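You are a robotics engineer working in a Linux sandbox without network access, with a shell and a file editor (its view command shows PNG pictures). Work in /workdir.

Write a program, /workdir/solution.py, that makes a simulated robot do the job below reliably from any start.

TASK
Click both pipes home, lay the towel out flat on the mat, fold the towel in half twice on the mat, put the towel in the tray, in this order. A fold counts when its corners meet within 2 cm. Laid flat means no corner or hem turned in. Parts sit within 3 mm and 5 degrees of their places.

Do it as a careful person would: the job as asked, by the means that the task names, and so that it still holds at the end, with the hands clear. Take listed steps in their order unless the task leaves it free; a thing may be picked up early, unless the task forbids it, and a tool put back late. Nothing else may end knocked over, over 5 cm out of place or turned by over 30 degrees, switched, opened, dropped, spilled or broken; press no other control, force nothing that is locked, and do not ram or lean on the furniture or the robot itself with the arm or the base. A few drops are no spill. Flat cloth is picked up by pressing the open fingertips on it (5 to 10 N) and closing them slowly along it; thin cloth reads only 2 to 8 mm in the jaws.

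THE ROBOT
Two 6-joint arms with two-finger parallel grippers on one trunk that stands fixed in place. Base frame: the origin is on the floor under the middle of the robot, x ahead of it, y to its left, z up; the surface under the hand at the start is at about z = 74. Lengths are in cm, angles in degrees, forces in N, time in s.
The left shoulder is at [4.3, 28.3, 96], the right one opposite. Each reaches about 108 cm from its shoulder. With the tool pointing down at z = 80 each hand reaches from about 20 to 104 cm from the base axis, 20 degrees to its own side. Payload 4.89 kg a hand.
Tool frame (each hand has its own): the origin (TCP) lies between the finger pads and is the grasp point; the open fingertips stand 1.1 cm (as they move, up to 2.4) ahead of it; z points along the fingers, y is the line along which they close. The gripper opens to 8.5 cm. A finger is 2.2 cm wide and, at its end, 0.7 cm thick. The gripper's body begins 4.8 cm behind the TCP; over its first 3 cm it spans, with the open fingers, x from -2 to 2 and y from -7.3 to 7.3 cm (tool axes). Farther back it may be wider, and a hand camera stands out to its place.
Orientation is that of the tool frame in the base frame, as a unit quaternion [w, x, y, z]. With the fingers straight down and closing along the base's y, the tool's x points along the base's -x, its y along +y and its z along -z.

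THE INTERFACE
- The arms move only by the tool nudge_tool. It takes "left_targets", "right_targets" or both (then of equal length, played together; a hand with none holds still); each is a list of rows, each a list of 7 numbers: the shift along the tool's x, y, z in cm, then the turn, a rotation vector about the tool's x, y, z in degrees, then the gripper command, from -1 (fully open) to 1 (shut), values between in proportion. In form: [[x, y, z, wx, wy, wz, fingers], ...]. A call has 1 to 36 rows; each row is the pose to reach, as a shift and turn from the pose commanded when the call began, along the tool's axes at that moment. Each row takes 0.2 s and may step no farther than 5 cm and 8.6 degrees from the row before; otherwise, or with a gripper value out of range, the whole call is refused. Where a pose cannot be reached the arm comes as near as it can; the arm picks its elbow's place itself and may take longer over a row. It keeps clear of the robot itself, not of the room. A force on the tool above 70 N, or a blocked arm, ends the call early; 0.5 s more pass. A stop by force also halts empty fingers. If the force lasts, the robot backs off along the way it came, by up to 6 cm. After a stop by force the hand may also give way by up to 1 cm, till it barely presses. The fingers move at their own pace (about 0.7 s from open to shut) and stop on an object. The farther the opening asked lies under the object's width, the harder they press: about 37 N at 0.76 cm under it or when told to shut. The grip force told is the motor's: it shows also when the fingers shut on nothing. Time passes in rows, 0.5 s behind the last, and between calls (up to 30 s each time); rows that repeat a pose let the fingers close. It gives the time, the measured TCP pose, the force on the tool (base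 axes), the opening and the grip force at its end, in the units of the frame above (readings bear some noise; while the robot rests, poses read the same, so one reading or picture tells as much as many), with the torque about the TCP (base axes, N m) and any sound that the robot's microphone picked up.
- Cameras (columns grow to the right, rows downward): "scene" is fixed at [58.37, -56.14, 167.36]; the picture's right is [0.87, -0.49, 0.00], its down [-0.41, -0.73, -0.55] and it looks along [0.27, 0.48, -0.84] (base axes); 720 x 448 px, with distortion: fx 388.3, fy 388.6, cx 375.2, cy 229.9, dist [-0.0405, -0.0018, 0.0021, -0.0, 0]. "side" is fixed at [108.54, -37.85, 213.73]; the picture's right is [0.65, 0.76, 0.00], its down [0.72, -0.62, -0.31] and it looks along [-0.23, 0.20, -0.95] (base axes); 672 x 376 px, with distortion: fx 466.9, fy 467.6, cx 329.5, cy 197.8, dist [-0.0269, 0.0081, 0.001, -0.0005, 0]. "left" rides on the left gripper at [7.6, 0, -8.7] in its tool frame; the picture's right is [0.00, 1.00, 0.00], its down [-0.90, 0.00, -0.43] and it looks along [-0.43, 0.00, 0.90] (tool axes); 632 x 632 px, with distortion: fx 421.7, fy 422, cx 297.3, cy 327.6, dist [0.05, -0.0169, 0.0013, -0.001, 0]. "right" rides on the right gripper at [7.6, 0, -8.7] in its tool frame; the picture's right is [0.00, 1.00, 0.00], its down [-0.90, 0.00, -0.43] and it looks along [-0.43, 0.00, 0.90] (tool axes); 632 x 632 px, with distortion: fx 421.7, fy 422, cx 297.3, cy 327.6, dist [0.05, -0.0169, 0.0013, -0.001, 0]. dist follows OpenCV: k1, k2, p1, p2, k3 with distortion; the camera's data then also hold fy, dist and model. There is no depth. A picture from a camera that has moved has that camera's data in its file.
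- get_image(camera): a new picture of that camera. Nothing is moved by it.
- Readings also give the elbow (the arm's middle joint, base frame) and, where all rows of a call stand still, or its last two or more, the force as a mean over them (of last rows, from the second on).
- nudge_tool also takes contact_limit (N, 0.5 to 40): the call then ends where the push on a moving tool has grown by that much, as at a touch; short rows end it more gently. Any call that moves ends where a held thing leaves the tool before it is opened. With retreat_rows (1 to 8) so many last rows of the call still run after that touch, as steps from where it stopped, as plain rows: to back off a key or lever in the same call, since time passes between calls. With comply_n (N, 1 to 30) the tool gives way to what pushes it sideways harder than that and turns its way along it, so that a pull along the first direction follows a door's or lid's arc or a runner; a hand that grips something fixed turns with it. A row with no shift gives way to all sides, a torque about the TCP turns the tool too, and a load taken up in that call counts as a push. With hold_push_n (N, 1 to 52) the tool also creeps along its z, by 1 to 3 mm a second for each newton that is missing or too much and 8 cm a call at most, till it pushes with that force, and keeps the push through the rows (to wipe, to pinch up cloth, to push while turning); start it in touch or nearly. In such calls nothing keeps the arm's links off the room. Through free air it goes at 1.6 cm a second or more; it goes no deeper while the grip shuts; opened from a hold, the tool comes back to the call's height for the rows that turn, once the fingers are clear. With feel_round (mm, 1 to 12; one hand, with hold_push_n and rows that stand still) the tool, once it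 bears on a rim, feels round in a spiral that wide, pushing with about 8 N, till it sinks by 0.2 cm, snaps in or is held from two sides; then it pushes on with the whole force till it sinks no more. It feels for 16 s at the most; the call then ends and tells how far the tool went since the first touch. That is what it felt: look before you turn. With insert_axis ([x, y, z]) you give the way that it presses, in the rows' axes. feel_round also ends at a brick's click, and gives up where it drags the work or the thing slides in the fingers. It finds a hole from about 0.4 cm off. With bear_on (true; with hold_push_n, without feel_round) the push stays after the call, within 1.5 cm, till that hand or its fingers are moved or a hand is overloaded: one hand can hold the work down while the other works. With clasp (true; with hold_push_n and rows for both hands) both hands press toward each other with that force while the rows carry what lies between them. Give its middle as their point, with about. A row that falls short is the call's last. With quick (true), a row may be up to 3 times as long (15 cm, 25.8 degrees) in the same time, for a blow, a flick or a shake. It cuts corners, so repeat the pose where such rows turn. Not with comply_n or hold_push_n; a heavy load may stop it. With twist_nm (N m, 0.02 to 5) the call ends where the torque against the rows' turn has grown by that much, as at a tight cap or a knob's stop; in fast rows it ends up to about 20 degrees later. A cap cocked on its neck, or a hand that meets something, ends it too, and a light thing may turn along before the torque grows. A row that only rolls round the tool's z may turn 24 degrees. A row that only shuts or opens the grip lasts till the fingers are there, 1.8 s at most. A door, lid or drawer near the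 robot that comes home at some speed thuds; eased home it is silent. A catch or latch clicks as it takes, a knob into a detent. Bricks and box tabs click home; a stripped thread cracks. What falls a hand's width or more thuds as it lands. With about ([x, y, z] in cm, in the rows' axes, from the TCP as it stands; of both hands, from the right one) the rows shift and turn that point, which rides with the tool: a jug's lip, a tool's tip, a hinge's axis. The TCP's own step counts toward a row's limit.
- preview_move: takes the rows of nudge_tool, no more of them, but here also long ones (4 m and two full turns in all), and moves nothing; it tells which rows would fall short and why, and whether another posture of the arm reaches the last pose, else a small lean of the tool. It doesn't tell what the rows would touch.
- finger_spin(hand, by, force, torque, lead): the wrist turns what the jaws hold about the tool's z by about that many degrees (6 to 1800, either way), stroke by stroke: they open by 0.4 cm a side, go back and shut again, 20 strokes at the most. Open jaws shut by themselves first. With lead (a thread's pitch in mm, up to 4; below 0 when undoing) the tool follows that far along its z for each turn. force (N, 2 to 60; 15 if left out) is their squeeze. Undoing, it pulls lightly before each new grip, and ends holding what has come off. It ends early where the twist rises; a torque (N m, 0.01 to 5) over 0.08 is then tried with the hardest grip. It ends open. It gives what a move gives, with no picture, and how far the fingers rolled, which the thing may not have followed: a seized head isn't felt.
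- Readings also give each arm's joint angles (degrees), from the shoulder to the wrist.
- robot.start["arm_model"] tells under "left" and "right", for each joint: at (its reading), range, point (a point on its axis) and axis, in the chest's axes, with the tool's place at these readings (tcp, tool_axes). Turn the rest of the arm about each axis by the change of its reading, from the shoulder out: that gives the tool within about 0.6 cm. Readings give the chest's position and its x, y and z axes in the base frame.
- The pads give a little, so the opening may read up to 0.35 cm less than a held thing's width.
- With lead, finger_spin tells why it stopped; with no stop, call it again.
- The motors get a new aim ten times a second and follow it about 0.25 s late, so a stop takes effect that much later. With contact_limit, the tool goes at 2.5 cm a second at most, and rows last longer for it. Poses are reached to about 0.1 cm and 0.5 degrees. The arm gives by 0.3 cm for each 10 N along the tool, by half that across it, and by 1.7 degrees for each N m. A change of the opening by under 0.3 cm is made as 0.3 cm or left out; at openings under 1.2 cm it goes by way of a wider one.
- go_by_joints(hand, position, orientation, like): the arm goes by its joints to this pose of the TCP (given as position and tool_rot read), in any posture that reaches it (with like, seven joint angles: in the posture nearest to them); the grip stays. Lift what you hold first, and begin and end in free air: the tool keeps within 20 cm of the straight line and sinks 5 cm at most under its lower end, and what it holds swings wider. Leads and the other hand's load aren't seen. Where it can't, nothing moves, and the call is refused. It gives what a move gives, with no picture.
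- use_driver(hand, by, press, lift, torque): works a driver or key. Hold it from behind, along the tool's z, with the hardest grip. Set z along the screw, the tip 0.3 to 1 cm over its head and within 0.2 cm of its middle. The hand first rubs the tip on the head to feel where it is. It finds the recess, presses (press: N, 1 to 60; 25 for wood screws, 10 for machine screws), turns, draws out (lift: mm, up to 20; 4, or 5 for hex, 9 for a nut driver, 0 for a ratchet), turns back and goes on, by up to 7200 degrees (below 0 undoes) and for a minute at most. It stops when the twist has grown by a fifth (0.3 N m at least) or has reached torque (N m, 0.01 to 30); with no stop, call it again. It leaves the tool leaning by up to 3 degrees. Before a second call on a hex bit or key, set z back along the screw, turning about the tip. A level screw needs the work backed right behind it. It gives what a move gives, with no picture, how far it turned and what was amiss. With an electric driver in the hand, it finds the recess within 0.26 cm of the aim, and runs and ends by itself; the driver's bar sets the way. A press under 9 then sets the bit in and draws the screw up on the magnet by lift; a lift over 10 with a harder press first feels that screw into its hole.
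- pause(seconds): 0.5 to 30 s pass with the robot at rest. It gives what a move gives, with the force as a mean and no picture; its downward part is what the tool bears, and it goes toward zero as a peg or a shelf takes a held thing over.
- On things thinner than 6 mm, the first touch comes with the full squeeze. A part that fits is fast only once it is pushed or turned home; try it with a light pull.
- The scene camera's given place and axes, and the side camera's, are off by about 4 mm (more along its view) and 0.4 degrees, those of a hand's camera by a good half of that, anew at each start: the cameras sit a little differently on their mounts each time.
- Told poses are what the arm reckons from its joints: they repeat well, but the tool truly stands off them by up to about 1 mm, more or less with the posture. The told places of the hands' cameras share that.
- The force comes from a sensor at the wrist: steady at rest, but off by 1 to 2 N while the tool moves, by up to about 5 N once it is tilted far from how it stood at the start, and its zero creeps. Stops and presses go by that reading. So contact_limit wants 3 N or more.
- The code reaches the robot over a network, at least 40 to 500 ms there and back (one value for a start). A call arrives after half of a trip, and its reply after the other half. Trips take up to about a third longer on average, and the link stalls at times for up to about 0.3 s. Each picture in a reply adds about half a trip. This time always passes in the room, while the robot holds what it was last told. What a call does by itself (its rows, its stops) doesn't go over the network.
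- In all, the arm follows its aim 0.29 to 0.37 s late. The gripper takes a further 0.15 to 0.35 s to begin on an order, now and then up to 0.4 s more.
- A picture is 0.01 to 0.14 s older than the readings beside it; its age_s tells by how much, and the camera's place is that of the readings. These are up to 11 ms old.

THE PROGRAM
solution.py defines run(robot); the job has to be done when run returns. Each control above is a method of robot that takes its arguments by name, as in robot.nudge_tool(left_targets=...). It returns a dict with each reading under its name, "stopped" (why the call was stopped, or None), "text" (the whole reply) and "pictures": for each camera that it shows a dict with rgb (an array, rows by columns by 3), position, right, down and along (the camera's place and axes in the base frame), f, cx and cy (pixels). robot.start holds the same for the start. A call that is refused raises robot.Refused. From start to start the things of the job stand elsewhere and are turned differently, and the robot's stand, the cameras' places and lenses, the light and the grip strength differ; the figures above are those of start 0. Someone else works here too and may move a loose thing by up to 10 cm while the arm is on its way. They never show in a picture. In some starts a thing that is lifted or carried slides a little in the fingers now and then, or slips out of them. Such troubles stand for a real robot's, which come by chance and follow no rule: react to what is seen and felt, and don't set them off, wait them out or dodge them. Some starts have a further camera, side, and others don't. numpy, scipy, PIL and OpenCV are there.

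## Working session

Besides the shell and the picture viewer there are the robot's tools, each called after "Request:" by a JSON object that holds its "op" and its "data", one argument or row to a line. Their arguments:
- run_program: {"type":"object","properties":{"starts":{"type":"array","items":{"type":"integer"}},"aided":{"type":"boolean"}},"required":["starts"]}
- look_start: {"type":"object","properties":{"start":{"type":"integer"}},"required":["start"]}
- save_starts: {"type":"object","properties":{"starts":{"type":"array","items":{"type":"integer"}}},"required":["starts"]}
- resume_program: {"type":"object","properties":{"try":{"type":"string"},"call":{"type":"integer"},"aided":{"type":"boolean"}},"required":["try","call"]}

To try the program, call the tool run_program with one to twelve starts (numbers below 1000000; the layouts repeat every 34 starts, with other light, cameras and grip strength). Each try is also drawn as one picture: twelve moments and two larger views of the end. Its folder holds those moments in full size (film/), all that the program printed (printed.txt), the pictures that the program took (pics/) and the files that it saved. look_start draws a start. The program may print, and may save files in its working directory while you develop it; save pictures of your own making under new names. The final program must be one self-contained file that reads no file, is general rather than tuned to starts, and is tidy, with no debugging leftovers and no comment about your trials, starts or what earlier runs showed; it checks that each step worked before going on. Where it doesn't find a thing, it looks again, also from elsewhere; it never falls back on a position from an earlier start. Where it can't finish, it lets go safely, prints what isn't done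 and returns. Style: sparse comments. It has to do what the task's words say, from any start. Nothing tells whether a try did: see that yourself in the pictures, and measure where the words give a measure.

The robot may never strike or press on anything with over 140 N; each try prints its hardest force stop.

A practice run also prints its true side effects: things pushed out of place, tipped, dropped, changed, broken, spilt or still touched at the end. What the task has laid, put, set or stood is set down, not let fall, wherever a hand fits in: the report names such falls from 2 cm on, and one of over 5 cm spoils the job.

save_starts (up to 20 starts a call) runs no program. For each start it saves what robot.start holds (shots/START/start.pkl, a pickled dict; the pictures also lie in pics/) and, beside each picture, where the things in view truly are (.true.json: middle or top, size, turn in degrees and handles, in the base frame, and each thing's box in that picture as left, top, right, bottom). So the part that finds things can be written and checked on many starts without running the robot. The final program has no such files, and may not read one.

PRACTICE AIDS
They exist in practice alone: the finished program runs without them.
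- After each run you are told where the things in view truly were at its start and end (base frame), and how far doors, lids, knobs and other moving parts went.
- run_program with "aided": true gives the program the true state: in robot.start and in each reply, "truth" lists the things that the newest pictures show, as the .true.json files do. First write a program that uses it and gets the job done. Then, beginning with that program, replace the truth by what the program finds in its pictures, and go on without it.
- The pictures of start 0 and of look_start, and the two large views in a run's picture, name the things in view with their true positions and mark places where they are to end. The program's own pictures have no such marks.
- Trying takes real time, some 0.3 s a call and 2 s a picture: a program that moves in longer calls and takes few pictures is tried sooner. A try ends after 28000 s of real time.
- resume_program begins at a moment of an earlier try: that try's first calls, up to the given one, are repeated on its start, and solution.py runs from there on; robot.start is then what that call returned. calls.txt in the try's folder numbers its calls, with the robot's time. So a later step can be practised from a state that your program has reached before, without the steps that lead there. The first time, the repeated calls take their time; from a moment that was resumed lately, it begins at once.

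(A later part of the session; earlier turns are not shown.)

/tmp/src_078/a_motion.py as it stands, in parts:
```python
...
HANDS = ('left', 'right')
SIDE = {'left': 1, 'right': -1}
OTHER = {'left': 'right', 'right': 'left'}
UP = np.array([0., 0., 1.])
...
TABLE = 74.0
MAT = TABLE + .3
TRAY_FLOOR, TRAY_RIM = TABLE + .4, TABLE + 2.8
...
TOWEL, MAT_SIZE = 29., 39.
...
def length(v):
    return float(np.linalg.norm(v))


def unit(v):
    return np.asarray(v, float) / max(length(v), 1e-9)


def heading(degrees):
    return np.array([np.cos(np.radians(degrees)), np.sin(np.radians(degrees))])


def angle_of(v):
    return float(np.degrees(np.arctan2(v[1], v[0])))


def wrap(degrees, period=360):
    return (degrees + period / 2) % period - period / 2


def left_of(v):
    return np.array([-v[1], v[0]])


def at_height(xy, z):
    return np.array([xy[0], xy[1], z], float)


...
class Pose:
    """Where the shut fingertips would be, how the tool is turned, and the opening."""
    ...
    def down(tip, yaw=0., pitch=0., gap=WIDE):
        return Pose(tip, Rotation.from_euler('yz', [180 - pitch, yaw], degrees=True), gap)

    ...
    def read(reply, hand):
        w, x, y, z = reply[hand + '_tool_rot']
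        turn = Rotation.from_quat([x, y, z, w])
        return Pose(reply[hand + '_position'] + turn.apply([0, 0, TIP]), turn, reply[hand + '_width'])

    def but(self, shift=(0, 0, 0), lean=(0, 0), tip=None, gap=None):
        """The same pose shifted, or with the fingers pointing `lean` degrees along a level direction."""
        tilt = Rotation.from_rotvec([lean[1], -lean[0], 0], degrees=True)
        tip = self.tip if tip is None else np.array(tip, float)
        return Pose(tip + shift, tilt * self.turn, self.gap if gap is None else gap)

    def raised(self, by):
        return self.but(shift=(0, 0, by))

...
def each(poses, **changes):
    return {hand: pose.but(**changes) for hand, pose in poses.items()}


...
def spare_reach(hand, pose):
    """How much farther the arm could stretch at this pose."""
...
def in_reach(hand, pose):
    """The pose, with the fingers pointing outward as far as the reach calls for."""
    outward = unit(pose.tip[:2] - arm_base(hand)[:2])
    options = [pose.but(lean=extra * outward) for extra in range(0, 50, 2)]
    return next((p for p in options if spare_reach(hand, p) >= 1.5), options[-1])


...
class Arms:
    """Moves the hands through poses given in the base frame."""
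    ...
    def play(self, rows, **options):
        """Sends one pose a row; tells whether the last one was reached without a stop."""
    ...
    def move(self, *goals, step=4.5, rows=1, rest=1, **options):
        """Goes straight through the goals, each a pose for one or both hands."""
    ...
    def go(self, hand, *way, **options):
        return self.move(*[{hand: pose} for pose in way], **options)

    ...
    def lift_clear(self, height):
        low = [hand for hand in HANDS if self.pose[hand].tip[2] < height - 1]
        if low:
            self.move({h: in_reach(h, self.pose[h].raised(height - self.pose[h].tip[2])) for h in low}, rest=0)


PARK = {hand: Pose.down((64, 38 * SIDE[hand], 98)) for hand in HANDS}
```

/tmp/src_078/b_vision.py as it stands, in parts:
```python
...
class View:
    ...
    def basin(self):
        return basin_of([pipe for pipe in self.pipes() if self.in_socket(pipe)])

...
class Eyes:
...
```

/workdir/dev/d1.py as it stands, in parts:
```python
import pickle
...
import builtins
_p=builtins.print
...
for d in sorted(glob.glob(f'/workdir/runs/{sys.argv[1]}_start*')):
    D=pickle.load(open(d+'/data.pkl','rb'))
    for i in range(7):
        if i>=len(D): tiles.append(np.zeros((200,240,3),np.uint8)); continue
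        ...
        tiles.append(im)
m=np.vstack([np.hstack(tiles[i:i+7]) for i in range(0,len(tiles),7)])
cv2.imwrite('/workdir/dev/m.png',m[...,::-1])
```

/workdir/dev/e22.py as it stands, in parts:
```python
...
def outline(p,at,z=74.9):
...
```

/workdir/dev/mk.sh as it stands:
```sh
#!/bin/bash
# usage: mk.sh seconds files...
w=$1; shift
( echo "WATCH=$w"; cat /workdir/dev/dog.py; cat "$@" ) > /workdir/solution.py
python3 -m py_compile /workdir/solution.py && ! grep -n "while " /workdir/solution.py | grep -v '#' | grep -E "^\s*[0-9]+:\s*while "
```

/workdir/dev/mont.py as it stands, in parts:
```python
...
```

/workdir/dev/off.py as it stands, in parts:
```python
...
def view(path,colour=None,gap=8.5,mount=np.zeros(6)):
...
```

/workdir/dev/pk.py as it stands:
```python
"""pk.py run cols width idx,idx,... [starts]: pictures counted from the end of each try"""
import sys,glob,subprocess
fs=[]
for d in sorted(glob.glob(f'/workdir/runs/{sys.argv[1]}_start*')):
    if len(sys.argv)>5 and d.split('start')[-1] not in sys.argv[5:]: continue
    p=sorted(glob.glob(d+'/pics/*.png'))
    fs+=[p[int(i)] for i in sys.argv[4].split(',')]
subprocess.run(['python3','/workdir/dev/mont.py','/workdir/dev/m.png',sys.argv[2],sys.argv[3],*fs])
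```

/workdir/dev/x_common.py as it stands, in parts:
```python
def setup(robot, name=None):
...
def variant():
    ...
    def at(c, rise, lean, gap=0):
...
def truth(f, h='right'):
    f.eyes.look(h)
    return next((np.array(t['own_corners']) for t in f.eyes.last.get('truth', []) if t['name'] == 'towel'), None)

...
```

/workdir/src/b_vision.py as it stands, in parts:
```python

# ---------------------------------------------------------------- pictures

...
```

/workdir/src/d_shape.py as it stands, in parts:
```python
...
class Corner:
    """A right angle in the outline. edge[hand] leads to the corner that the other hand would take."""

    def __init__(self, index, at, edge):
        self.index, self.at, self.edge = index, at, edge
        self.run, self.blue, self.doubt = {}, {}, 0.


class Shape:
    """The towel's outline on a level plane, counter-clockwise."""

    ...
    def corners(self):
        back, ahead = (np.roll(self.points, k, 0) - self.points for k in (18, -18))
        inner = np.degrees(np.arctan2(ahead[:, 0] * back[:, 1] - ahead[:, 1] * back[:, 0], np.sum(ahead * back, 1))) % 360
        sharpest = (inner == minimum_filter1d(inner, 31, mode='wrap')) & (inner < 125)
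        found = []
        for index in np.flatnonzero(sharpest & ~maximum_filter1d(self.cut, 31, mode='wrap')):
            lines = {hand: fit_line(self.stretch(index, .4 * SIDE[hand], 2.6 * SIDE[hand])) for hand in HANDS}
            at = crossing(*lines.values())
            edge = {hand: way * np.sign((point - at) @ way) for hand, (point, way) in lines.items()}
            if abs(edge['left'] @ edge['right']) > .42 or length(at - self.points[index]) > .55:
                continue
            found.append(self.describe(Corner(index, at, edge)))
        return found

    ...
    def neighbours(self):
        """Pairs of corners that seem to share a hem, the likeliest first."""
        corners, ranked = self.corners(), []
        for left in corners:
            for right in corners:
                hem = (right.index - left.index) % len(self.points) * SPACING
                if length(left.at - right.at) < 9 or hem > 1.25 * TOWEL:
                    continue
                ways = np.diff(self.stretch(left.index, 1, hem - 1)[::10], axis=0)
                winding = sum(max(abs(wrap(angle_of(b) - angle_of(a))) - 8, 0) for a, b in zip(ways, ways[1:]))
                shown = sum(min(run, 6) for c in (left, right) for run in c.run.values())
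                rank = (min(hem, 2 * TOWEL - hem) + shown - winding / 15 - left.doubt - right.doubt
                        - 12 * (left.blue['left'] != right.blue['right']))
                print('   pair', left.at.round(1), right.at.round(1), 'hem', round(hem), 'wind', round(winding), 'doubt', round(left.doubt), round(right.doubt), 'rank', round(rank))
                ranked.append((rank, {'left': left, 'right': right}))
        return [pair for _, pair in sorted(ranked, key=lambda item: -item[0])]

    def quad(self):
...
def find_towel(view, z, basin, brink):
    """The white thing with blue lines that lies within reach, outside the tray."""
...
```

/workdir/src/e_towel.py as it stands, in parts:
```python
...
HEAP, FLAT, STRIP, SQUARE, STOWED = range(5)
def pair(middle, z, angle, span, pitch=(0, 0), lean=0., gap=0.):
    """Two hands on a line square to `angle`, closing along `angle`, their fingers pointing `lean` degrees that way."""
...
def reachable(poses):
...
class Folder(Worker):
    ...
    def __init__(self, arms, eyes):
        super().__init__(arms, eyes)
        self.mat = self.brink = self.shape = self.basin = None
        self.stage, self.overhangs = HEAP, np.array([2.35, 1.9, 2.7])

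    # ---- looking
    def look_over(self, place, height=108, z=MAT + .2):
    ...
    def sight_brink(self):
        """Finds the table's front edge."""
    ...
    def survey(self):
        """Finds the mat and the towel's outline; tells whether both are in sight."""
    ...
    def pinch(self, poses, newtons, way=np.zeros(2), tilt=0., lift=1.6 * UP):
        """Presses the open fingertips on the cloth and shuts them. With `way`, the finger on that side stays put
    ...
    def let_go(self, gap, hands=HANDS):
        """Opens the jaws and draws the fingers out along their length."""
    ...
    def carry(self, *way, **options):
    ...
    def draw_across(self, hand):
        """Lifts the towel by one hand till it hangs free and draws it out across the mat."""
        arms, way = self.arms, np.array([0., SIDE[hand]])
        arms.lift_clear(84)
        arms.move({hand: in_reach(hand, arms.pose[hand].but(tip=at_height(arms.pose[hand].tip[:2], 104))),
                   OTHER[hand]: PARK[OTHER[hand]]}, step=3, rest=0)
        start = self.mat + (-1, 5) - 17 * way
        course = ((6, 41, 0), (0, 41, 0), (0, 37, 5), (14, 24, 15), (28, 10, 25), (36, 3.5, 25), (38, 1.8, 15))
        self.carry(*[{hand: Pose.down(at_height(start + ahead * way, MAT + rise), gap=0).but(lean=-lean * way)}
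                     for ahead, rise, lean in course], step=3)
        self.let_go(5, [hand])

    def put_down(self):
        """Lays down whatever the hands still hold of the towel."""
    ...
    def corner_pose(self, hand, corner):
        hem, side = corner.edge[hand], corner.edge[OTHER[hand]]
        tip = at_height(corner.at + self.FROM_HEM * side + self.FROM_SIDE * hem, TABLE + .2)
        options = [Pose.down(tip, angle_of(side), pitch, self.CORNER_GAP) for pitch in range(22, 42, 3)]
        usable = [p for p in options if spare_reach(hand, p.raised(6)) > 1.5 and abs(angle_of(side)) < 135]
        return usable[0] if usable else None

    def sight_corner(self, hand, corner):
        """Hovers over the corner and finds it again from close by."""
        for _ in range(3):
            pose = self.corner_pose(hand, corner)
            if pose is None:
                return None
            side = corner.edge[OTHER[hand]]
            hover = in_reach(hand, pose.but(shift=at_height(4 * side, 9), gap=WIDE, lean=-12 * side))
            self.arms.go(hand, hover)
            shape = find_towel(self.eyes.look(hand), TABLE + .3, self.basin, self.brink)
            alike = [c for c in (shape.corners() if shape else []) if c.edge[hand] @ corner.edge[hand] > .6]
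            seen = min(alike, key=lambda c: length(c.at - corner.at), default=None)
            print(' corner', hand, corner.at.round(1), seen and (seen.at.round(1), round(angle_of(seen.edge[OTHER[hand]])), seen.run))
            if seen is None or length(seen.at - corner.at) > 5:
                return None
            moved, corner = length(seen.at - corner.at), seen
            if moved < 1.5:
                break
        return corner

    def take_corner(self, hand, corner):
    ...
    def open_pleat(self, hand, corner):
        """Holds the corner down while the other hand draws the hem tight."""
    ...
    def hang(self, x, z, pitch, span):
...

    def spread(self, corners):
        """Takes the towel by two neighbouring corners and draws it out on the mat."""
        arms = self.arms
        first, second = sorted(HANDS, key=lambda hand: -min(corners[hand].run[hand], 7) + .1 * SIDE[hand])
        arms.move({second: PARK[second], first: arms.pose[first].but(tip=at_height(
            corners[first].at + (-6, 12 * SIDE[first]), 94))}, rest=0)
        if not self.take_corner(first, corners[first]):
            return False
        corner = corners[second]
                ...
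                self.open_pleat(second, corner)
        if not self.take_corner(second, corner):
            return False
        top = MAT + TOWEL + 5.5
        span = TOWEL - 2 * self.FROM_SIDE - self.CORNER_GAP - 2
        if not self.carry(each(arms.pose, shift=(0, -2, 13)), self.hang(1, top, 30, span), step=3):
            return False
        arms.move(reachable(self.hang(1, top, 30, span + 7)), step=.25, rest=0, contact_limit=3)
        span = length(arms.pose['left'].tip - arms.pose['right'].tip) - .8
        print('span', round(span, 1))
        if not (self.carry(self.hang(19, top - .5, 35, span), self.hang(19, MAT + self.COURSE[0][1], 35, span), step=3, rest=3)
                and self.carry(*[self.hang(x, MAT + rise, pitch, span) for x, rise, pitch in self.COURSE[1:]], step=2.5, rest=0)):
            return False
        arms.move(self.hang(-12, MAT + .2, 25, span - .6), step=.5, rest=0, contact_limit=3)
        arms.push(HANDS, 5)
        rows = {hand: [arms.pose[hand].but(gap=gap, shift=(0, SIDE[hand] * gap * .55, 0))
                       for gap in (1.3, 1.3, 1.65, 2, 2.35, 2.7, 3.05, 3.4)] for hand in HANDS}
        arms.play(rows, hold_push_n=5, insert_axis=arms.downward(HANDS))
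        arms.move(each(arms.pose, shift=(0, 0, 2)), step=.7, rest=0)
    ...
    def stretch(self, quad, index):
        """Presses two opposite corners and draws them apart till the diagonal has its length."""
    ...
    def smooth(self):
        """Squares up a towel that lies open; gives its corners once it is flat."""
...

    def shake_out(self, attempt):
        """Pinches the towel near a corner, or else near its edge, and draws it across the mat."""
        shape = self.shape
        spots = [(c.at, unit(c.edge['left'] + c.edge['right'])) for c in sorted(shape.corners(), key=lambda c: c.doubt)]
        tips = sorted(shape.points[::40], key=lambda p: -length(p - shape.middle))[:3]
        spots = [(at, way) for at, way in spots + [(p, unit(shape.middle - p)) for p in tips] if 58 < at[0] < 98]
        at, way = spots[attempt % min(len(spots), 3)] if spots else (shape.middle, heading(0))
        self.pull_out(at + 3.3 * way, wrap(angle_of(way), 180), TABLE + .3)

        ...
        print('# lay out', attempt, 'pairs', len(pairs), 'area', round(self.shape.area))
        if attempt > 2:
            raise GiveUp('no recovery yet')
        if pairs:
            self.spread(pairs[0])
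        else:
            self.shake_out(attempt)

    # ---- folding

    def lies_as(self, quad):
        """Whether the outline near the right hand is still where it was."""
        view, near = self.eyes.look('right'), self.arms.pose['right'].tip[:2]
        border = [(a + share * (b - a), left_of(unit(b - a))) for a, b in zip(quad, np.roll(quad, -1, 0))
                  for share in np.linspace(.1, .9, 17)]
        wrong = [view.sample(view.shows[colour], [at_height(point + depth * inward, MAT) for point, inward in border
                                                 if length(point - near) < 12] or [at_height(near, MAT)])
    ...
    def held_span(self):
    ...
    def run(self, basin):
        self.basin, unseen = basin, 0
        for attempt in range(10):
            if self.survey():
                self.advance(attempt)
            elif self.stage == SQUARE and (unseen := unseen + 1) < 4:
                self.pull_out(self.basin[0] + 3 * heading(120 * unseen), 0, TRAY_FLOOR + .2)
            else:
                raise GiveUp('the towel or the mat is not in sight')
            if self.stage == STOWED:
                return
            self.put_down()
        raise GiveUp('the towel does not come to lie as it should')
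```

View /workdir/dev/m.png

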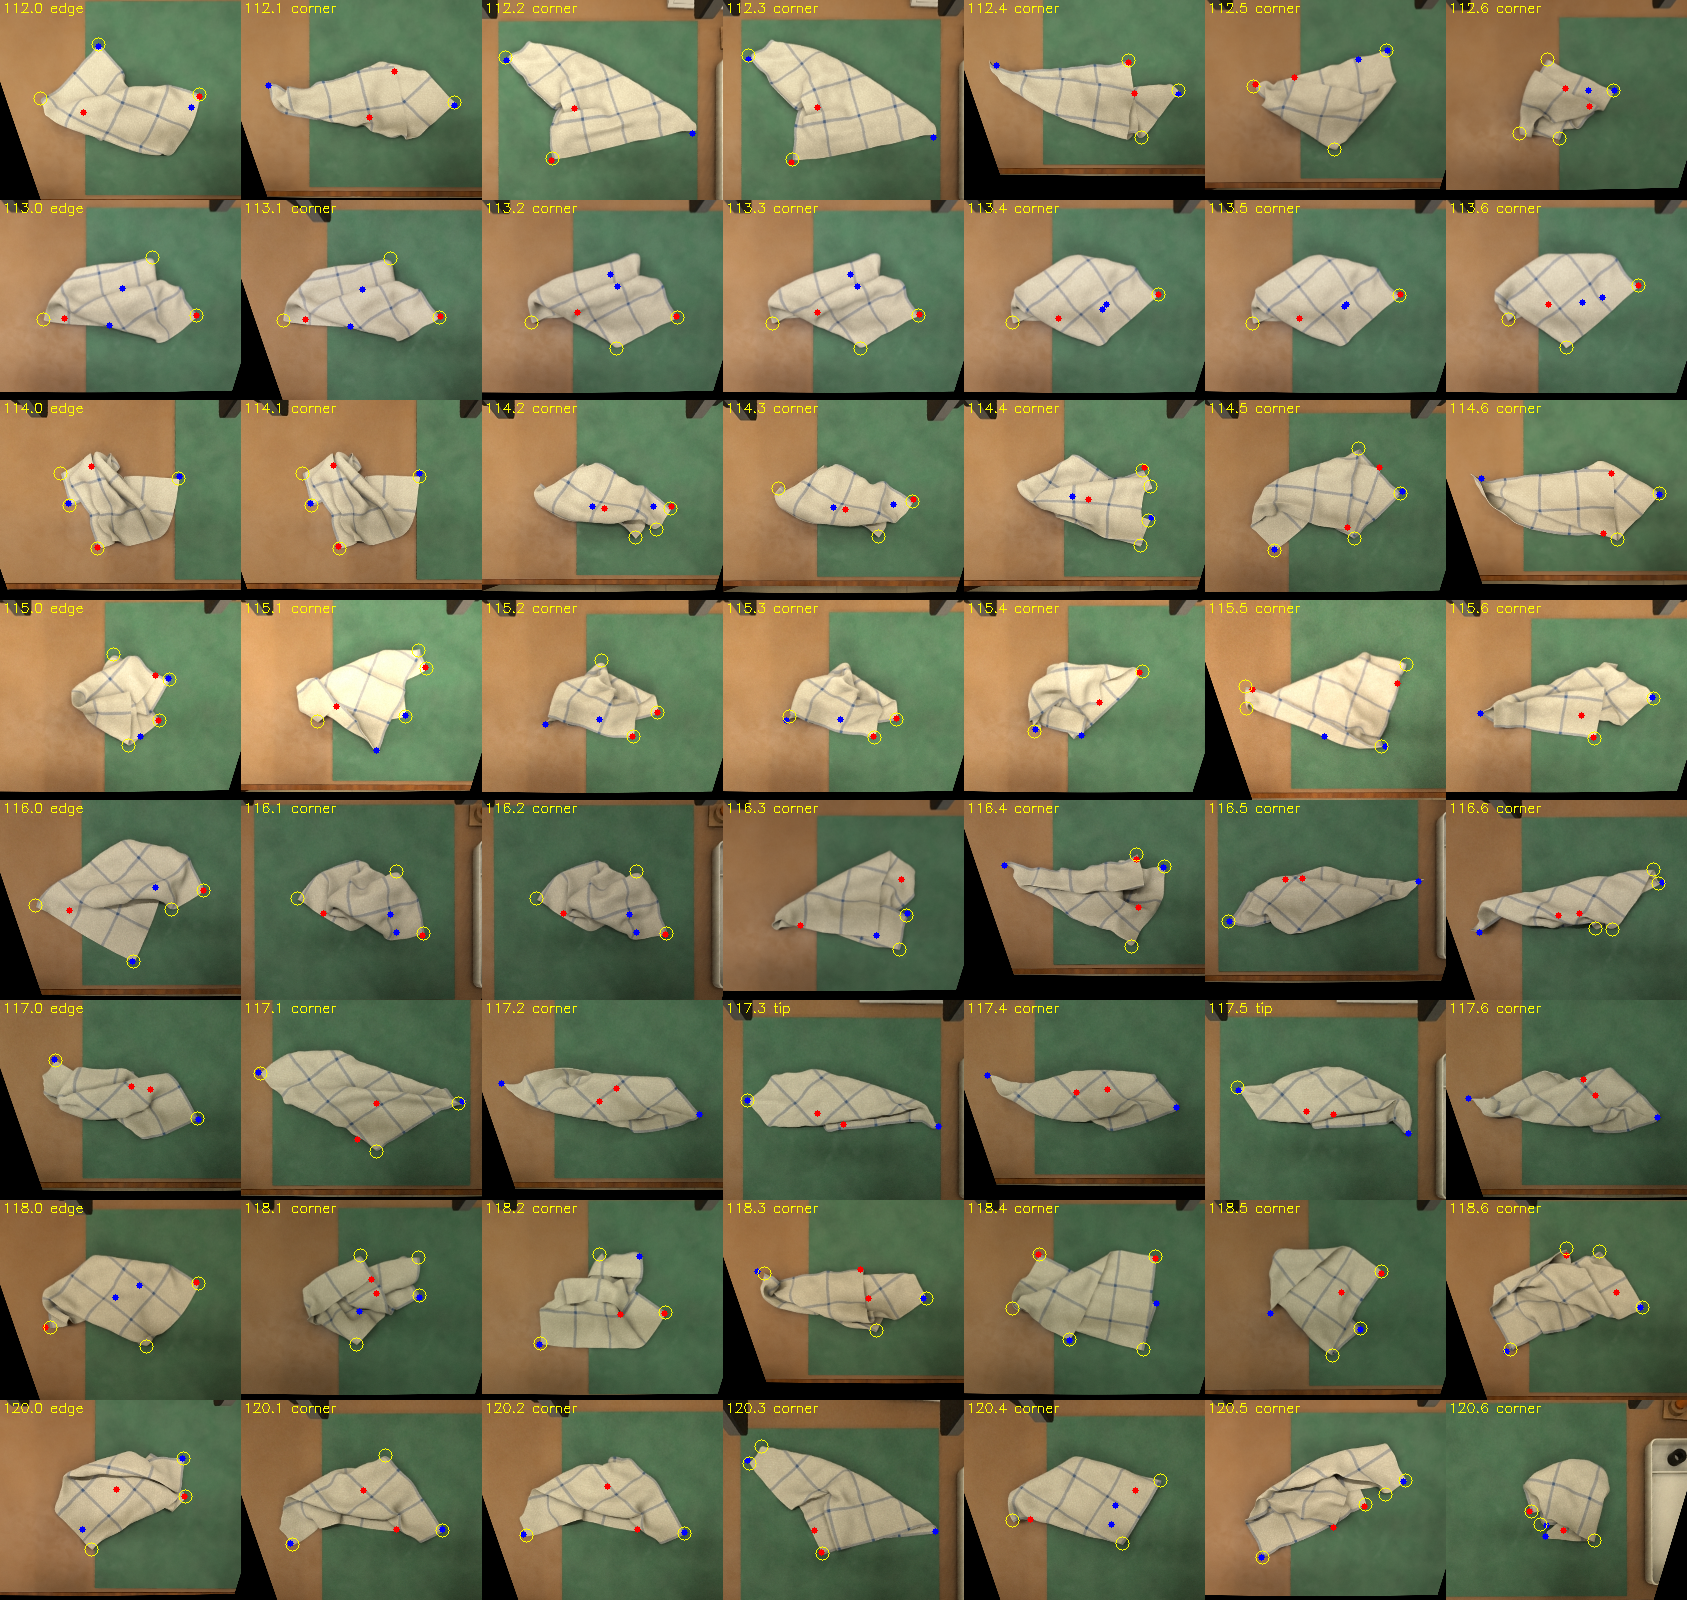

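```bash
cd /workdir; rm -rf /tmp/src_088; cp -r src /tmp/src_088; python3 - <<'E'
p='src/d_shape.py'; s=open(p).read()
s=s.replace('''    """A right angle in the outline. edge[hand]''','''    """A point of the outline. edge[hand]''')
s=s.replace("if abs(edge['left'] @ edge['right']) > .42 or length(at - self.points[index]) > .55:",
            "cosine = edge['left'] @ edge['right']\n            if not -.42 < cosine < .87 or length(at - self.points[index]) > .55 + 2 * max(cosine - .3, 0):")
s=s.replace("                if length(left.at - right.at) < 9 or hem > 1.25 * TOWEL:","                if length(left.at - right.at) < 17.5 or hem > 1.25 * TOWEL:")
s=s.replace('''        """Pairs of corners that seem to share a hem, the likeliest first."""''','''        """Pairs of corners that seem to share a hem, each with a rank for how likely that is."""''')
s=s.replace("        return [pair for _, pair in sorted(ranked, key=lambda item: -item[0])]\n",'''        return ranked

    def tips(self):
        """The two points that lie farthest apart, the left one first, each with the way inward."""
        points = self.points[::5]
        apart = np.linalg.norm(points[:, None] - points, axis=-1)
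        ends = sorted(np.unravel_index(apart.argmax(), apart.shape), key=lambda i: -points[i, 1])
        return [(points[i], unit(self.stretch(5 * i, -5, 5).mean(0) - points[i])) for i in ends]
''')
open(p,'w').write(s)

p='src/e_towel.py'; s=open(p).read()
s=s.replace('''        options = [Pose.down(tip, angle_of(side), pitch, self.CORNER_GAP) for pitch in range(22, 42, 3)]
        usable = [p for p in options if spare_reach(hand, p.raised(6)) > 1.5 and abs(angle_of(side)) < 135]
''','''        yaw = angle_of(corner.inward(hand))
        options = [Pose.down(tip, yaw, pitch, self.CORNER_GAP) for pitch in range(22, 42, 3)]
        usable = [p for p in options if spare_reach(hand, p.raised(6)) > 1.5 and abs(yaw) < 115]
''')
s=s.replace('''            side = corner.edge[OTHER[hand]]
            hover =''','''            side = corner.inward(hand)
            hover =''')
old=s[s.index("    def spread(self, corners):"):s.index("        span = length(arms.pose['left'].tip - arms.pose['right'].tip) - .8")]
new='''    def shake(self):
        here = dict(self.arms.pose)
        self.arms.play({hand: [pose.but(shift=(x, 0, 0)) for x in (-7, 7, -7, 7, -7, 0, 0)] for hand, pose in here.items()}, quick=True)
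        self.arms.move(here, rows=12)

    def spread(self, corners, shaken):
        """Takes the towel by two neighbouring corners and draws it out on the mat."""
        arms = self.arms
        first, second = sorted(HANDS, key=lambda hand: -min(corners[hand].run[hand], 7) - .3 * corners[hand].at[0])
        arms.move({second: PARK[second], first: arms.pose[first].but(tip=at_height(
            corners[first].at + (-6, 12 * SIDE[first]), 94))}, rest=0)
        if not self.take_corner(first, corners[first]):
            return False
        corner = corners[second]
        if corner.run[second] < 5.5:
            corner = self.sight_corner(second, corner)
            if corner:
                self.open_pleat(second, corner)
        if not self.take_corner(second, corner):
            return False
        top = MAT + TOWEL + 5.5
        span = TOWEL - 2 * self.FROM_SIDE - self.CORNER_GAP - 2
        if self.held_span() < span:
            slack = (span - self.held_span()) / 2 * unit(arms.pose['left'].tip - arms.pose['right'].tip)
            if not arms.move({h: arms.pose[h].but(shift=SIDE[h] * slack + 2 * UP) for h in HANDS}, step=.5, contact_limit=8):
                return False
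        if not self.carry(each(arms.pose, shift=(0, -2, 13)), self.hang(1, top, 30, span), step=3):
            return False
        arms.move(reachable(self.hang(1, top, 30, span + 7)), step=.25, rest=0, contact_limit=3)
'''
s=s.replace(old,new)
s=s.replace('''        span = length(arms.pose['left'].tip - arms.pose['right'].tip) - .8
        print('span', round(span, 1))
''','''        span = self.held_span() - .8
        print('span', round(span, 1))
        if shaken and self.carry(self.hang(1, top, 30, span)):
            self.shake()
''')
old=s[s.index("    def shake_out(self, attempt):"):s.index("    # ---- folding")]
new='''    def take_tip(self, hand, tip, way, z=TABLE + .3):
        for twist in (45, -45):
            pose = in_reach(hand, Pose.down(at_height(tip + 3.4 * way, z), wrap(angle_of(way) + twist, 180), 0, 3))
            self.arms.go(hand, in_reach(hand, pose.raised(10)), rest=0)
            if self.pinch({hand: pose}, 7):
                return True
        return False

    def pull_out(self, tip, way, z=TABLE + .3):
        hand = 'left' if tip[1] > self.mat[1] else 'right'
        self.arms.move({hand: in_reach(hand, Pose.down(at_height(tip, 92))), OTHER[hand]: PARK[OTHER[hand]]}, rest=0)
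        if self.take_tip(hand, tip, way, z):
            self.draw_across(hand)

    def lay_triangle(self, tips):
        """Takes two opposite corners and lays the towel down so that the other two point at the robot."""
        arms = self.arms
        arms.move(PARK, rest=0)
        if not all(self.take_tip(hand, *tip) for hand, tip in zip(HANDS, tips)):
            return
        span = self.held_span()
        over = lambda x, rise, lean: pair(self.mat + (x, 0), MAT + rise, 0, span, (15, 15), lean)
        if not self.carry(each(arms.pose, shift=(0, 0, 10)), over(0, 26, 0), step=3):
            return
        span = 40
        arms.move(over(0, 26, 0), step=.25, rest=0, contact_limit=3)
        span = self.held_span() - 1
        print('span', round(span, 1))
        self.carry(over(0, 26, 0))
        self.shake()
        self.carry(over(-16, 26, 0), over(-16, 22, 0), step=3, rest=3)
        self.carry(over(-10, 15, -10), over(2, 5, -15), over(6, 1.5, -15), step=2.2)
        self.let_go(4)

    def lay_out(self, attempt):
        """Spreads the towel if two neighbouring corners show, and else works them out of the heap."""
        ranked = [(rank - abs(angle_of(p['left'].at - p['right'].at) - 90) / 15, p) for rank, p in self.shape.neighbours()
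                  if all(self.corner_pose(hand, p[hand]) for hand in HANDS)]
        rank, corners = max(ranked, key=lambda item: item[0], default=(0, None))
        tips = self.shape.tips()
        across = tips[0][0] - tips[1][0]
        print('# lay out', attempt, 'rank', round(rank), 'area', round(self.shape.area), 'across', across.round())
        if rank > 18:
            self.spread(corners, attempt > 0)
        elif across[1] > 33 and self.shape.area < .55 * TOWEL ** 2:
            self.lay_triangle(tips)
        else:
            self.pull_out(*max(tips, key=lambda tip: length(tip[0] - self.released)))

'''
s=s.replace(old,new)
s=s.replace('''        self.let_go(5, [hand])
''','''        self.released = arms.pose[hand].tip[:2]
        self.let_go(5, [hand])
''')
s=s.replace("        self.stage, self.overhangs = HEAP, np.array([2.35, 1.9, 2.7])\n","        self.stage, self.overhangs, self.released = HEAP, np.array([2.35, 1.9, 2.7]), np.zeros(2)\n")
s=s.replace("self.pull_out(self.basin[0] + 3 * heading(120 * unseen), 0, TRAY_FLOOR + .2)","self.pull_out(self.basin[0], heading(120 * unseen), TRAY_FLOOR + .2)")
open(p,'w').write(s)

p='src/d_shape.py'; s=open(p).read()
s=s.replace('''        self.run, self.blue, self.doubt = {}, {}, 0.
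''','''        self.run, self.blue, self.doubt = {}, {}, 0.

    def inward(self, hand):
        return SIDE[hand] * left_of(self.edge[hand])
''')
open(p,'w').write(s)
E
cat > dev/x5.py <<'E'
def run(robot):
    arms, eyes, f = setup(robot, '079_start119')
    shake = f.shake
    def spy():
        C = truth(f); print('# H', (C[0] - arms.pose['left'].tip).round(1), (C[1] - arms.pose['right'].tip).round(1))
        shake()
        C = truth(f); print('# H', (C[0] - arms.pose['left'].tip).round(1), (C[1] - arms.pose['right'].tip).round(1))
    f.shake = spy
    for i in (1, 2):
        f.lay_out(i); f.put_down(); f.survey()
        if f.smooth() is not None: print('# FLAT'); break
E
dev/mk.sh 1500 src/[a-y]_*.py dev/hook.py dev/x_common.py dev/x5.py
cat > dev/d2.py <<'E'
# the heap's pair on all saved starts of a run
exec(open('/workdir/dev/off.py').read())
import builtins
def print(*a,**k): pass
for d in sorted(glob.glob('/workdir/runs/08[57]_start*')):
    P=sorted(glob.glob(d+'/pics/*left.png'))
    col=view(P[0]).colour
    s=find_towel(view(P[1],col),MAT+.2,(np.array([73.1,-32.8]),0.),None)
    r=sorted(s.neighbours(),key=lambda t:-t[0])[:3]
    builtins.print(d[-3:],[(round(k),p['left'].at.round().tolist(),p['right'].at.round().tolist(), round(angle_of(p['left'].inward('left'))), round(angle_of(p['right'].inward('right')))) for k,p in r])
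E
python3 dev/d2.py
```

```text
112 []
113 []
114 []
115 []
116 []
117 []
118 []
119 []
120 []
121 []
122 []
123 []
119 []
124 []
125 []
126 []
127 []
128 []
129 []
130 []
131 []
132 []
```

Request:
{"op": "resume_program", "data": {
  "try": "079_start119",
  "call": 50,
  "aided": true
}}

```text
start 119: the program ran to its end; ended at 298 s after 91 calls; force stops 0; side effects: none; picture: runs/089_start119/film.png
truly, at the start (base frame, cm): overflow pipe middle [96.2, -29.9, 76.6], turned 172.0 degrees; overflow pipe middle [95.2, -36.9, 76.6], turned 172.0 degrees; towel middle [77.6, 34.7, 75.7], its own corners [[74.4, 43.0, 74.1], [81.9, 38.4, 74.1], [79.9, 20.9, 74.5], [66.4, 36.3, 74.2]], 32% lying open; mat top [79.0, 1.7, 74.3], turned -90.0 degrees; wet tray top [73.1, -32.8, 74.4], turned -90.0 degrees; tray middle [76.0, -32.8, 75.4], turned -90.0 degrees; pipe holder middle [95.7, -33.4, 74.8], turned -98.0 degrees
truly, at the end (base frame, cm): overflow pipe middle [96.2, -29.9, 76.6], turned 172.0 degrees; overflow pipe middle [95.2, -36.9, 76.6], turned 172.0 degrees; towel middle [79.6, 0.9, 74.5], its own corners [[90.8, 15.4, 74.4], [92.0, -11.3, 74.8], [65.4, -12.8, 74.4], [64.8, 15.5, 74.5]], 88% lying open; mat top [79.0, 1.7, 74.3], turned -90.0 degrees; wet tray top [73.1, -32.8, 74.4], turned -90.0 degrees
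```

```bash
cd /workdir; grep -v -E "blob|PUSHROWS" runs/089_start119/log.txt | cut -c1-200; python3 dev/pk.py 089 4 400 -9,-8,-7,-6,-5,-3,-2,-1; sed -i 's/view(P\[1\],col)/view(P[2] if d.find("087")>0 else P[1],col)/' dev/d2.py; ls runs/085_start112/pics/*left.png runs/087_start119/pics/*left.png
```

```text
      TRUTH 106.4 overflow pipe ([96.2, -29.9, 76.6], 0, 172.0) ; overflow pipe ([95.2, -36.9, 76.6], 0, 172.0) ; towel ([[90.4, 16.4, 74.4], [90.6, -9.6, 74.9], [64.4, -13.1, 74.5], [64.7, 15.4, 74.5
   pair [ 64.4 -13.4] [ 90.8 -12.9] hem 26 wind 0 doubt 1 4 rank 45
   pair [ 90.8 -12.9] [92.2 16.5] hem 29 wind 0 doubt 4 4 rank 45
   pair [92.2 16.5] [65.2 15.3] hem 27 wind 0 doubt 4 6 rank 41
   pair [65.2 15.3] [ 64.4 -13.4] hem 28 wind 0 doubt 6 1 rank 45
# lay out 1 rank 45 area 777 across [27. 29.]
      TRUTH 112.1 tray ([76.0, -32.8, 75.4], 0, -90.0) ; pipe holder ([95.7, -33.4, 74.8], 0, -98.0)
 corner left [65.2 15.3] (array([65. , 15.8]), 6, {'left': np.float64(15.0), 'right': 29.0})
pinched t 128.0 | l [66.32, 13.91, 76.08] F[0.5, 0.8, 0.4] w0.2  
      TRUTH 130.6 towel ([[90.3, 16.6, 74.4], [90.3, -9.7, 74.9], [63.7, -12.4, 74.5], [64.6, 14.2, 75.7]], 'top', 77.0, 'D', [26.3, 26.7, 26.6, 25.8, 39.4, 35.1])
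 corner right [ 64.4 -13.4] (array([ 63.9, -12.6]), -4, {'left': np.float64(27.3), 'right': np.float64(14.100000000000001)})
pinched t 141.0 | l [66.32, 13.73, 76.08] F[0.9, -2.9, -0.3] w0.2 | r [65.88, -10.72, 76.12] F[0.6, 3.9, 1.0] w0.17  
carried t 144.9  
span 23.5
carried t 149.3  
      TRUTH 149.3 towel ([[78.3, 18.7, 84.0], [82.2, -8.3, 81.8], [78.2, -10.1, 108.1], [78.3, 13.6, 108.2]], 'top', 109.8, 'D', [27.4, 26.7, 23.7, 24.7, 37.6, 34.5])
# H [ -1.7   5.3 -24.8] [  2.2   1.7 -27. ]
      TRUTH 155.8 towel ([[79.5, 18.9, 83.9], [82.3, -9.2, 81.5], [78.1, -10.1, 108.1], [78.3, 13.6, 108.2]], 'top', 109.9, 'D', [28.3, 26.9, 23.7, 24.9, 37.8, 35.3])
# H [ -0.5   5.5 -24.9] [  2.3   0.8 -27.3]
carried t 159.5  
carried t 164.3 | l [67.39, 13.47, 75.4] F[0.4, 0.3, 0.6] w0.2 | r [67.4, -10.13, 75.53] F[0.7, 0.6, 1.5] w0.17  
      TRUTH 175.7 towel ([[91.4, 16.3, 74.4], [91.4, -10.5, 75.0], [64.8, -13.0, 74.4], [65.3, 15.2, 74.5]], 'top', 75.9, 'D', [26.8, 26.7, 28.2, 26.1, 39.6, 36.6])
measure [[65.9, 15.7], [64.9, -13.3], [92.2, -13.4], [93.4, 16.0]] sides [29.  27.3 29.3 27.6] diag 39.2 40.9 strays [1.1 0.4] area 797
stretched t 186.8 | l [66.21, 15.44, 74.45] F[1.2, -0.8, 4.1] w0.0 | r [91.98, -12.95, 74.54] F[-1.0, 1.1, 3.2] w0.0  
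      TRUTH 193.5 towel ([[90.9, 15.4, 74.4], [92.1, -11.4, 74.8], [65.5, -12.8, 74.4], [65.2, 15.9, 74.5]], 'top', 75.8, 'D', [26.8, 26.6, 28.7, 25.7, 38.0, 38.3])
measure [[65.9, 15.7], [65.7, -13.1], [92.3, -14.2], [92.7, 15.0]] sides [28.7 26.6 29.2 26.8] diag 39.9 38.9 strays [0.3 0.5] area 776
stretched t 206.2 | l [92.49, 14.85, 74.54] F[-0.1, -0.2, 2.5] w0.0 | r [65.93, -12.88, 74.44] F[1.1, 1.2, 4.2] w0.0  
      TRUTH 212.4 towel ([[92.2, 16.4, 74.4], [91.7, -10.3, 74.8], [65.2, -13.3, 74.4], [65.6, 15.7, 74.6]], 'top', 75.8, 'D', [26.7, 26.7, 29.0, 26.6, 40.1, 36.8])
measure [[66.0, 15.6], [65.5, -13.2], [91.7, -13.2], [93.8, 15.9]] sides [28.8 26.2 29.1 27.7] diag 38.6 40.6 strays [0.2 0.5] area 784
   pair [ 65.3 -13.6] [ 91.5 -13.5] hem 26 wind 1 doubt 2 2 rank 46
   pair [ 91.5 -13.5] [93.7 16.5] hem 30 wind 0 doubt 2 3 rank 46
   pair [93.7 16.5] [65.8 15.7] hem 28 wind 5 doubt 3 1 rank 47
   pair [65.8 15.7] [ 65.3 -13.6] hem 29 wind 0 doubt 1 2 rank 50
# lay out 2 rank 50 area 784 across [28. 29.]
 corner left [65.8 15.7] (array([65.5, 16.1]), -1, {'left': np.float64(14.4), 'right': 29.0})
pinched t 229.5 | l [67.28, 14.14, 76.02] F[1.1, 0.5, -0.2] w0.2  
      TRUTH 232.0 towel ([[91.9, 16.7, 74.4], [91.4, -10.2, 74.8], [64.4, -12.3, 74.4], [65.6, 14.2, 75.6]], 'top', 77.0, 'D', [26.9, 27.1, 26.6, 26.4, 40.0, 35.5])
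 corner right [ 65.3 -13.6] (array([ 64.5, -12.4]), -4, {'left': np.float64(27.700000000000003), 'right': np.float64(14.3)})
pinched t 246.4 | l [67.26, 14.01, 76.05] F[0.9, -2.1, 0.6] w0.2 | r [66.22, -10.45, 76.12] F[0.4, 3.9, 0.8] w0.33  
carried t 250.3  
span 23.5
carried t 254.6  
      TRUTH 254.6 towel ([[78.1, 19.4, 85.1], [80.4, -7.7, 81.3], [77.8, -10.1, 108.4], [78.4, 13.5, 108.1]], 'top', 109.9, 'D', [27.5, 27.3, 23.6, 23.7, 37.6, 34.2])
# H [ -1.9   6.  -23.7] [  0.4   2.3 -27.5]
      TRUTH 261.2 towel ([[81.2, 20.1, 84.9], [80.2, -8.0, 81.0], [77.8, -10.1, 108.4], [78.4, 13.5, 108.2]], 'top', 110.0, 'D', [28.4, 27.6, 23.6, 24.4, 38.4, 34.7])
# H [  1.2   6.7 -23.9] [  0.2   2.  -27.8]
carried t 264.9  
carried t 269.6 | l [67.4, 13.5, 75.47] F[0.8, 1.4, 0.3] w0.2 | r [67.44, -10.24, 75.41] F[0.8, 0.6, 1.4] w0.17  
      TRUTH 280.9 towel ([[90.9, 16.4, 74.4], [91.3, -10.3, 74.8], [64.5, -12.7, 74.4], [65.0, 15.0, 74.7]], 'top', 75.9, 'D', [26.7, 26.9, 27.7, 25.9, 39.3, 36.5])
measure [[65.6, 15.7], [65.1, -13.2], [91.8, -13.4], [93.2, 16.1]] sides [28.9 26.7 29.5 27.5] diag 39.2 40.5 strays [0.9 0.4] area 789
stretched t 291.4 | l [65.94, 15.55, 74.45] F[0.8, -0.5, 4.6] w0.0 | r [91.61, -13.24, 74.53] F[-1.2, 0.9, 4.6] w0.0  
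      TRUTH 297.2 towel ([[90.8, 15.4, 74.4], [92.0, -11.3, 74.8], [65.4, -12.8, 74.4], [64.8, 15.5, 74.5]], 'top', 75.8, 'D', [26.7, 26.6, 28.3, 26.0, 38.0, 38.2])
measure [[65.3, 15.4], [66.0, -13.1], [92.0, -14.2], [92.5, 15.0]] sides [28.5 26.1 29.2 27.1] diag 39.9 38.7 strays [0.2 0.4] area 772
runs/085_start112/pics/000_left.png
runs/085_start112/pics/057_left.png
runs/085_start112/pics/059_left.png
runs/085_start112/pics/072_left.png
runs/085_start112/pics/083_left.png
runs/085_start112/pics/151_left.png
runs/087_start119/pics/000_left.png
runs/087_start119/pics/005_left.png
runs/087_start119/pics/007_left.png
runs/087_start119/pics/015_left.png
runs/087_start119/pics/028_left.png
runs/087_start119/pics/039_left.png
```

View /workdir/dev/m.png

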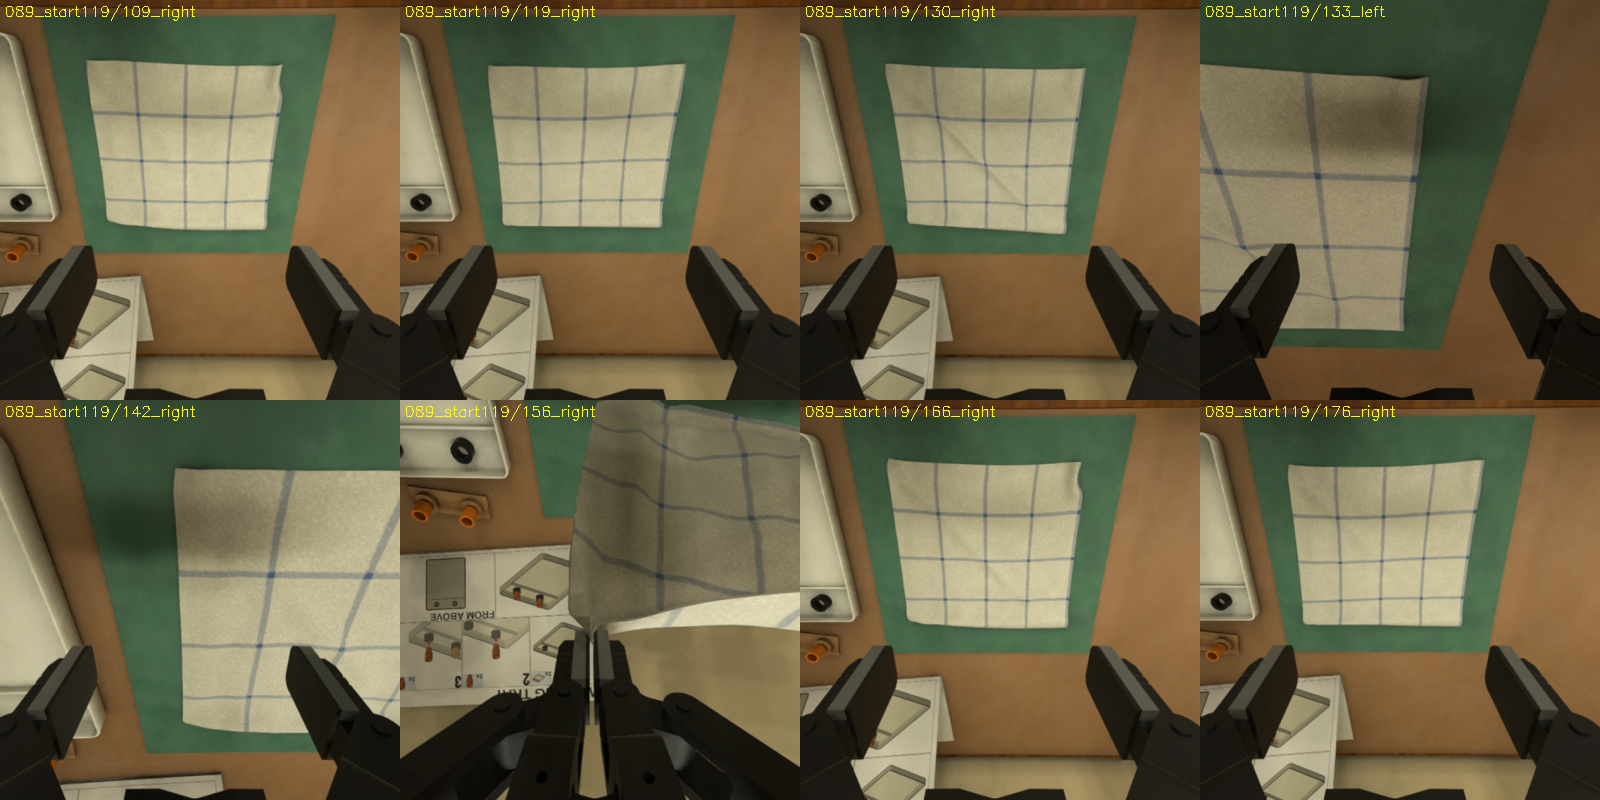

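```bash
cd /workdir; sed -i 's/P\[2\] if d.find("087")>0 else P\[1\]/P[2]/; s/col=view(P\[0\]).colour/col=view(P[1]).colour/' dev/d2.py; python3 dev/d2.py
cat > dev/x7.py <<'E'
import pickle
def run(robot):
    v = variant()
    arms = Arms(robot); eyes = Eyes(robot, arms); f = Folder(arms, eyes); f.basin = (np.array([73.1, -32.8]), 0.)
    arms.lift_clear(100); arms.move(PARK); f.survey(); f.look_over(f.mat); f.sight_brink(); f.survey()
    rng = np.random.default_rng(v)
    data = []
    for i in range(8):
        s = f.shape
        if i == 0:
            at = s.points[rng.integers(len(s.points))]; f.pull_out(at + unit(s.middle - at), unit(s.middle - at))
        else: f.lay_out(i)
        f.put_down()
        if not f.survey(): print('# lost'); break
        C = next((np.array(t['own_corners']) for t in eyes.last.get('truth', []) if t['name'] == 'towel'), None)
        w = f.shape.view
        data.append(dict(C=C, kind='', pic=eyes.last['pictures'], hand=(w.hand.tip, w.hand.turn.as_quat(), w.hand.gap), colour=dict(eyes.colour), brink=f.brink))
        pickle.dump(data, open('data.pkl', 'wb'))
        if f.smooth() is not None: print('# FLAT', i); break
E
sed -i 's/range(7)/range(8)/; s/i:i+7/i:i+8/; s/len(tiles),7/len(tiles),8/' dev/d1.py
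dev/mk.sh 1700 src/[a-y]_*.py dev/hook.py dev/x_common.py dev/x7.py
```

```text
112 [(33, [66.0, 37.0], [80.0, 21.0], 22, 80), (9, [80.0, 21.0], [81.0, 45.0], 177, -148), (-3, [80.0, 21.0], [74.0, 43.0], 177, -73)]
113 [(33, [66.0, 36.0], [80.0, 21.0], 23, 81), (10, [80.0, 21.0], [81.0, 45.0], 179, -148), (-2, [80.0, 21.0], [74.0, 43.0], 179, -74)]
114 [(33, [66.0, 36.0], [79.0, 21.0], 24, 82), (11, [79.0, 21.0], [80.0, 45.0], 178, -149), (0, [74.0, 43.0], [79.0, 21.0], 24, 82)]
115 [(31, [66.0, 36.0], [80.0, 21.0], 23, 80), (5, [80.0, 21.0], [80.0, 44.0], 180, -147), (-8, [80.0, 21.0], [74.0, 42.0], 180, -74)]
116 [(33, [66.0, 36.0], [80.0, 21.0], 23, 81), (9, [80.0, 21.0], [81.0, 45.0], -180, -147), (-3, [80.0, 21.0], [74.0, 43.0], -180, -74)]
117 [(34, [66.0, 36.0], [80.0, 21.0], 23, 81), (13, [80.0, 21.0], [81.0, 44.0], 177, -147), (0, [74.0, 43.0], [80.0, 21.0], 25, 81)]
118 [(33, [67.0, 36.0], [80.0, 21.0], 23, 80), (10, [80.0, 21.0], [81.0, 45.0], 177, -148), (-4, [80.0, 21.0], [75.0, 43.0], 177, -73)]
119 [(33, [66.0, 37.0], [80.0, 21.0], 23, 80), (7, [80.0, 21.0], [81.0, 45.0], 180, -150), (-5, [80.0, 21.0], [74.0, 43.0], 180, -73)]
120 [(32, [67.0, 36.0], [80.0, 21.0], 23, 80), (8, [80.0, 21.0], [81.0, 45.0], 178, -149), (-4, [80.0, 21.0], [75.0, 43.0], 178, -73)]
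121 [(33, [66.0, 36.0], [80.0, 21.0], 22, 82), (9, [80.0, 21.0], [81.0, 45.0], 179, -149), (-3, [80.0, 21.0], [74.0, 43.0], 179, -75)]
122 [(33, [67.0, 36.0], [80.0, 21.0], 23, 82), (13, [80.0, 21.0], [81.0, 45.0], 176, -149), (2, [80.0, 21.0], [75.0, 43.0], 176, -73)]
123 [(33, [67.0, 37.0], [80.0, 21.0], 23, 80), (8, [80.0, 21.0], [81.0, 45.0], 176, -147), (-4, [80.0, 21.0], [75.0, 43.0], 176, -74)]
119 [(34, [66.0, 37.0], [79.0, 21.0], 22, 80), (9, [79.0, 21.0], [80.0, 45.0], 176, -147), (-3, [79.0, 21.0], [74.0, 43.0], 176, -74)]
124 [(33, [66.0, 37.0], [80.0, 21.0], 23, 80), (8, [80.0, 21.0], [80.0, 45.0], 178, -147), (-5, [80.0, 21.0], [74.0, 43.0], 178, -72)]
125 [(33, [66.0, 36.0], [80.0, 21.0], 22, 81), (11, [80.0, 21.0], [81.0, 44.0], 177, -148), (2, [74.0, 43.0], [80.0, 21.0], 22, 81)]
126 [(34, [67.0, 36.0], [80.0, 21.0], 23, 81), (8, [80.0, 21.0], [81.0, 45.0], 177, -147), (-4, [80.0, 21.0], [75.0, 43.0], 177, -73)]
127 [(33, [67.0, 36.0], [80.0, 21.0], 23, 81), (10, [80.0, 21.0], [81.0, 45.0], 179, -149), (0, [75.0, 43.0], [80.0, 21.0], 22, 81)]
128 [(34, [66.0, 37.0], [80.0, 21.0], 23, 81), (11, [80.0, 21.0], [81.0, 45.0], 177, -148), (4, [74.0, 43.0], [80.0, 21.0], 20, 81)]
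129 [(32, [67.0, 36.0], [80.0, 21.0], 22, 82), (13, [80.0, 21.0], [81.0, 44.0], 177, -149), (0, [75.0, 43.0], [80.0, 21.0], 23, 82)]
130 [(33, [66.0, 36.0], [80.0, 21.0], 22, 81), (8, [80.0, 21.0], [81.0, 45.0], 179, -149), (-4, [80.0, 21.0], [74.0, 43.0], 179, -72)]
131 [(33, [66.0, 36.0], [80.0, 21.0], 23, 81), (12, [80.0, 21.0], [80.0, 44.0], 177, -147), (1, [74.0, 42.0], [80.0, 21.0], 24, 81)]
132 [(31, [67.0, 36.0], [80.0, 21.0], 23, 81), (10, [80.0, 21.0], [81.0, 44.0], 177, -150), (1, [75.0, 42.0], [80.0, 21.0], 20, 81)]
```

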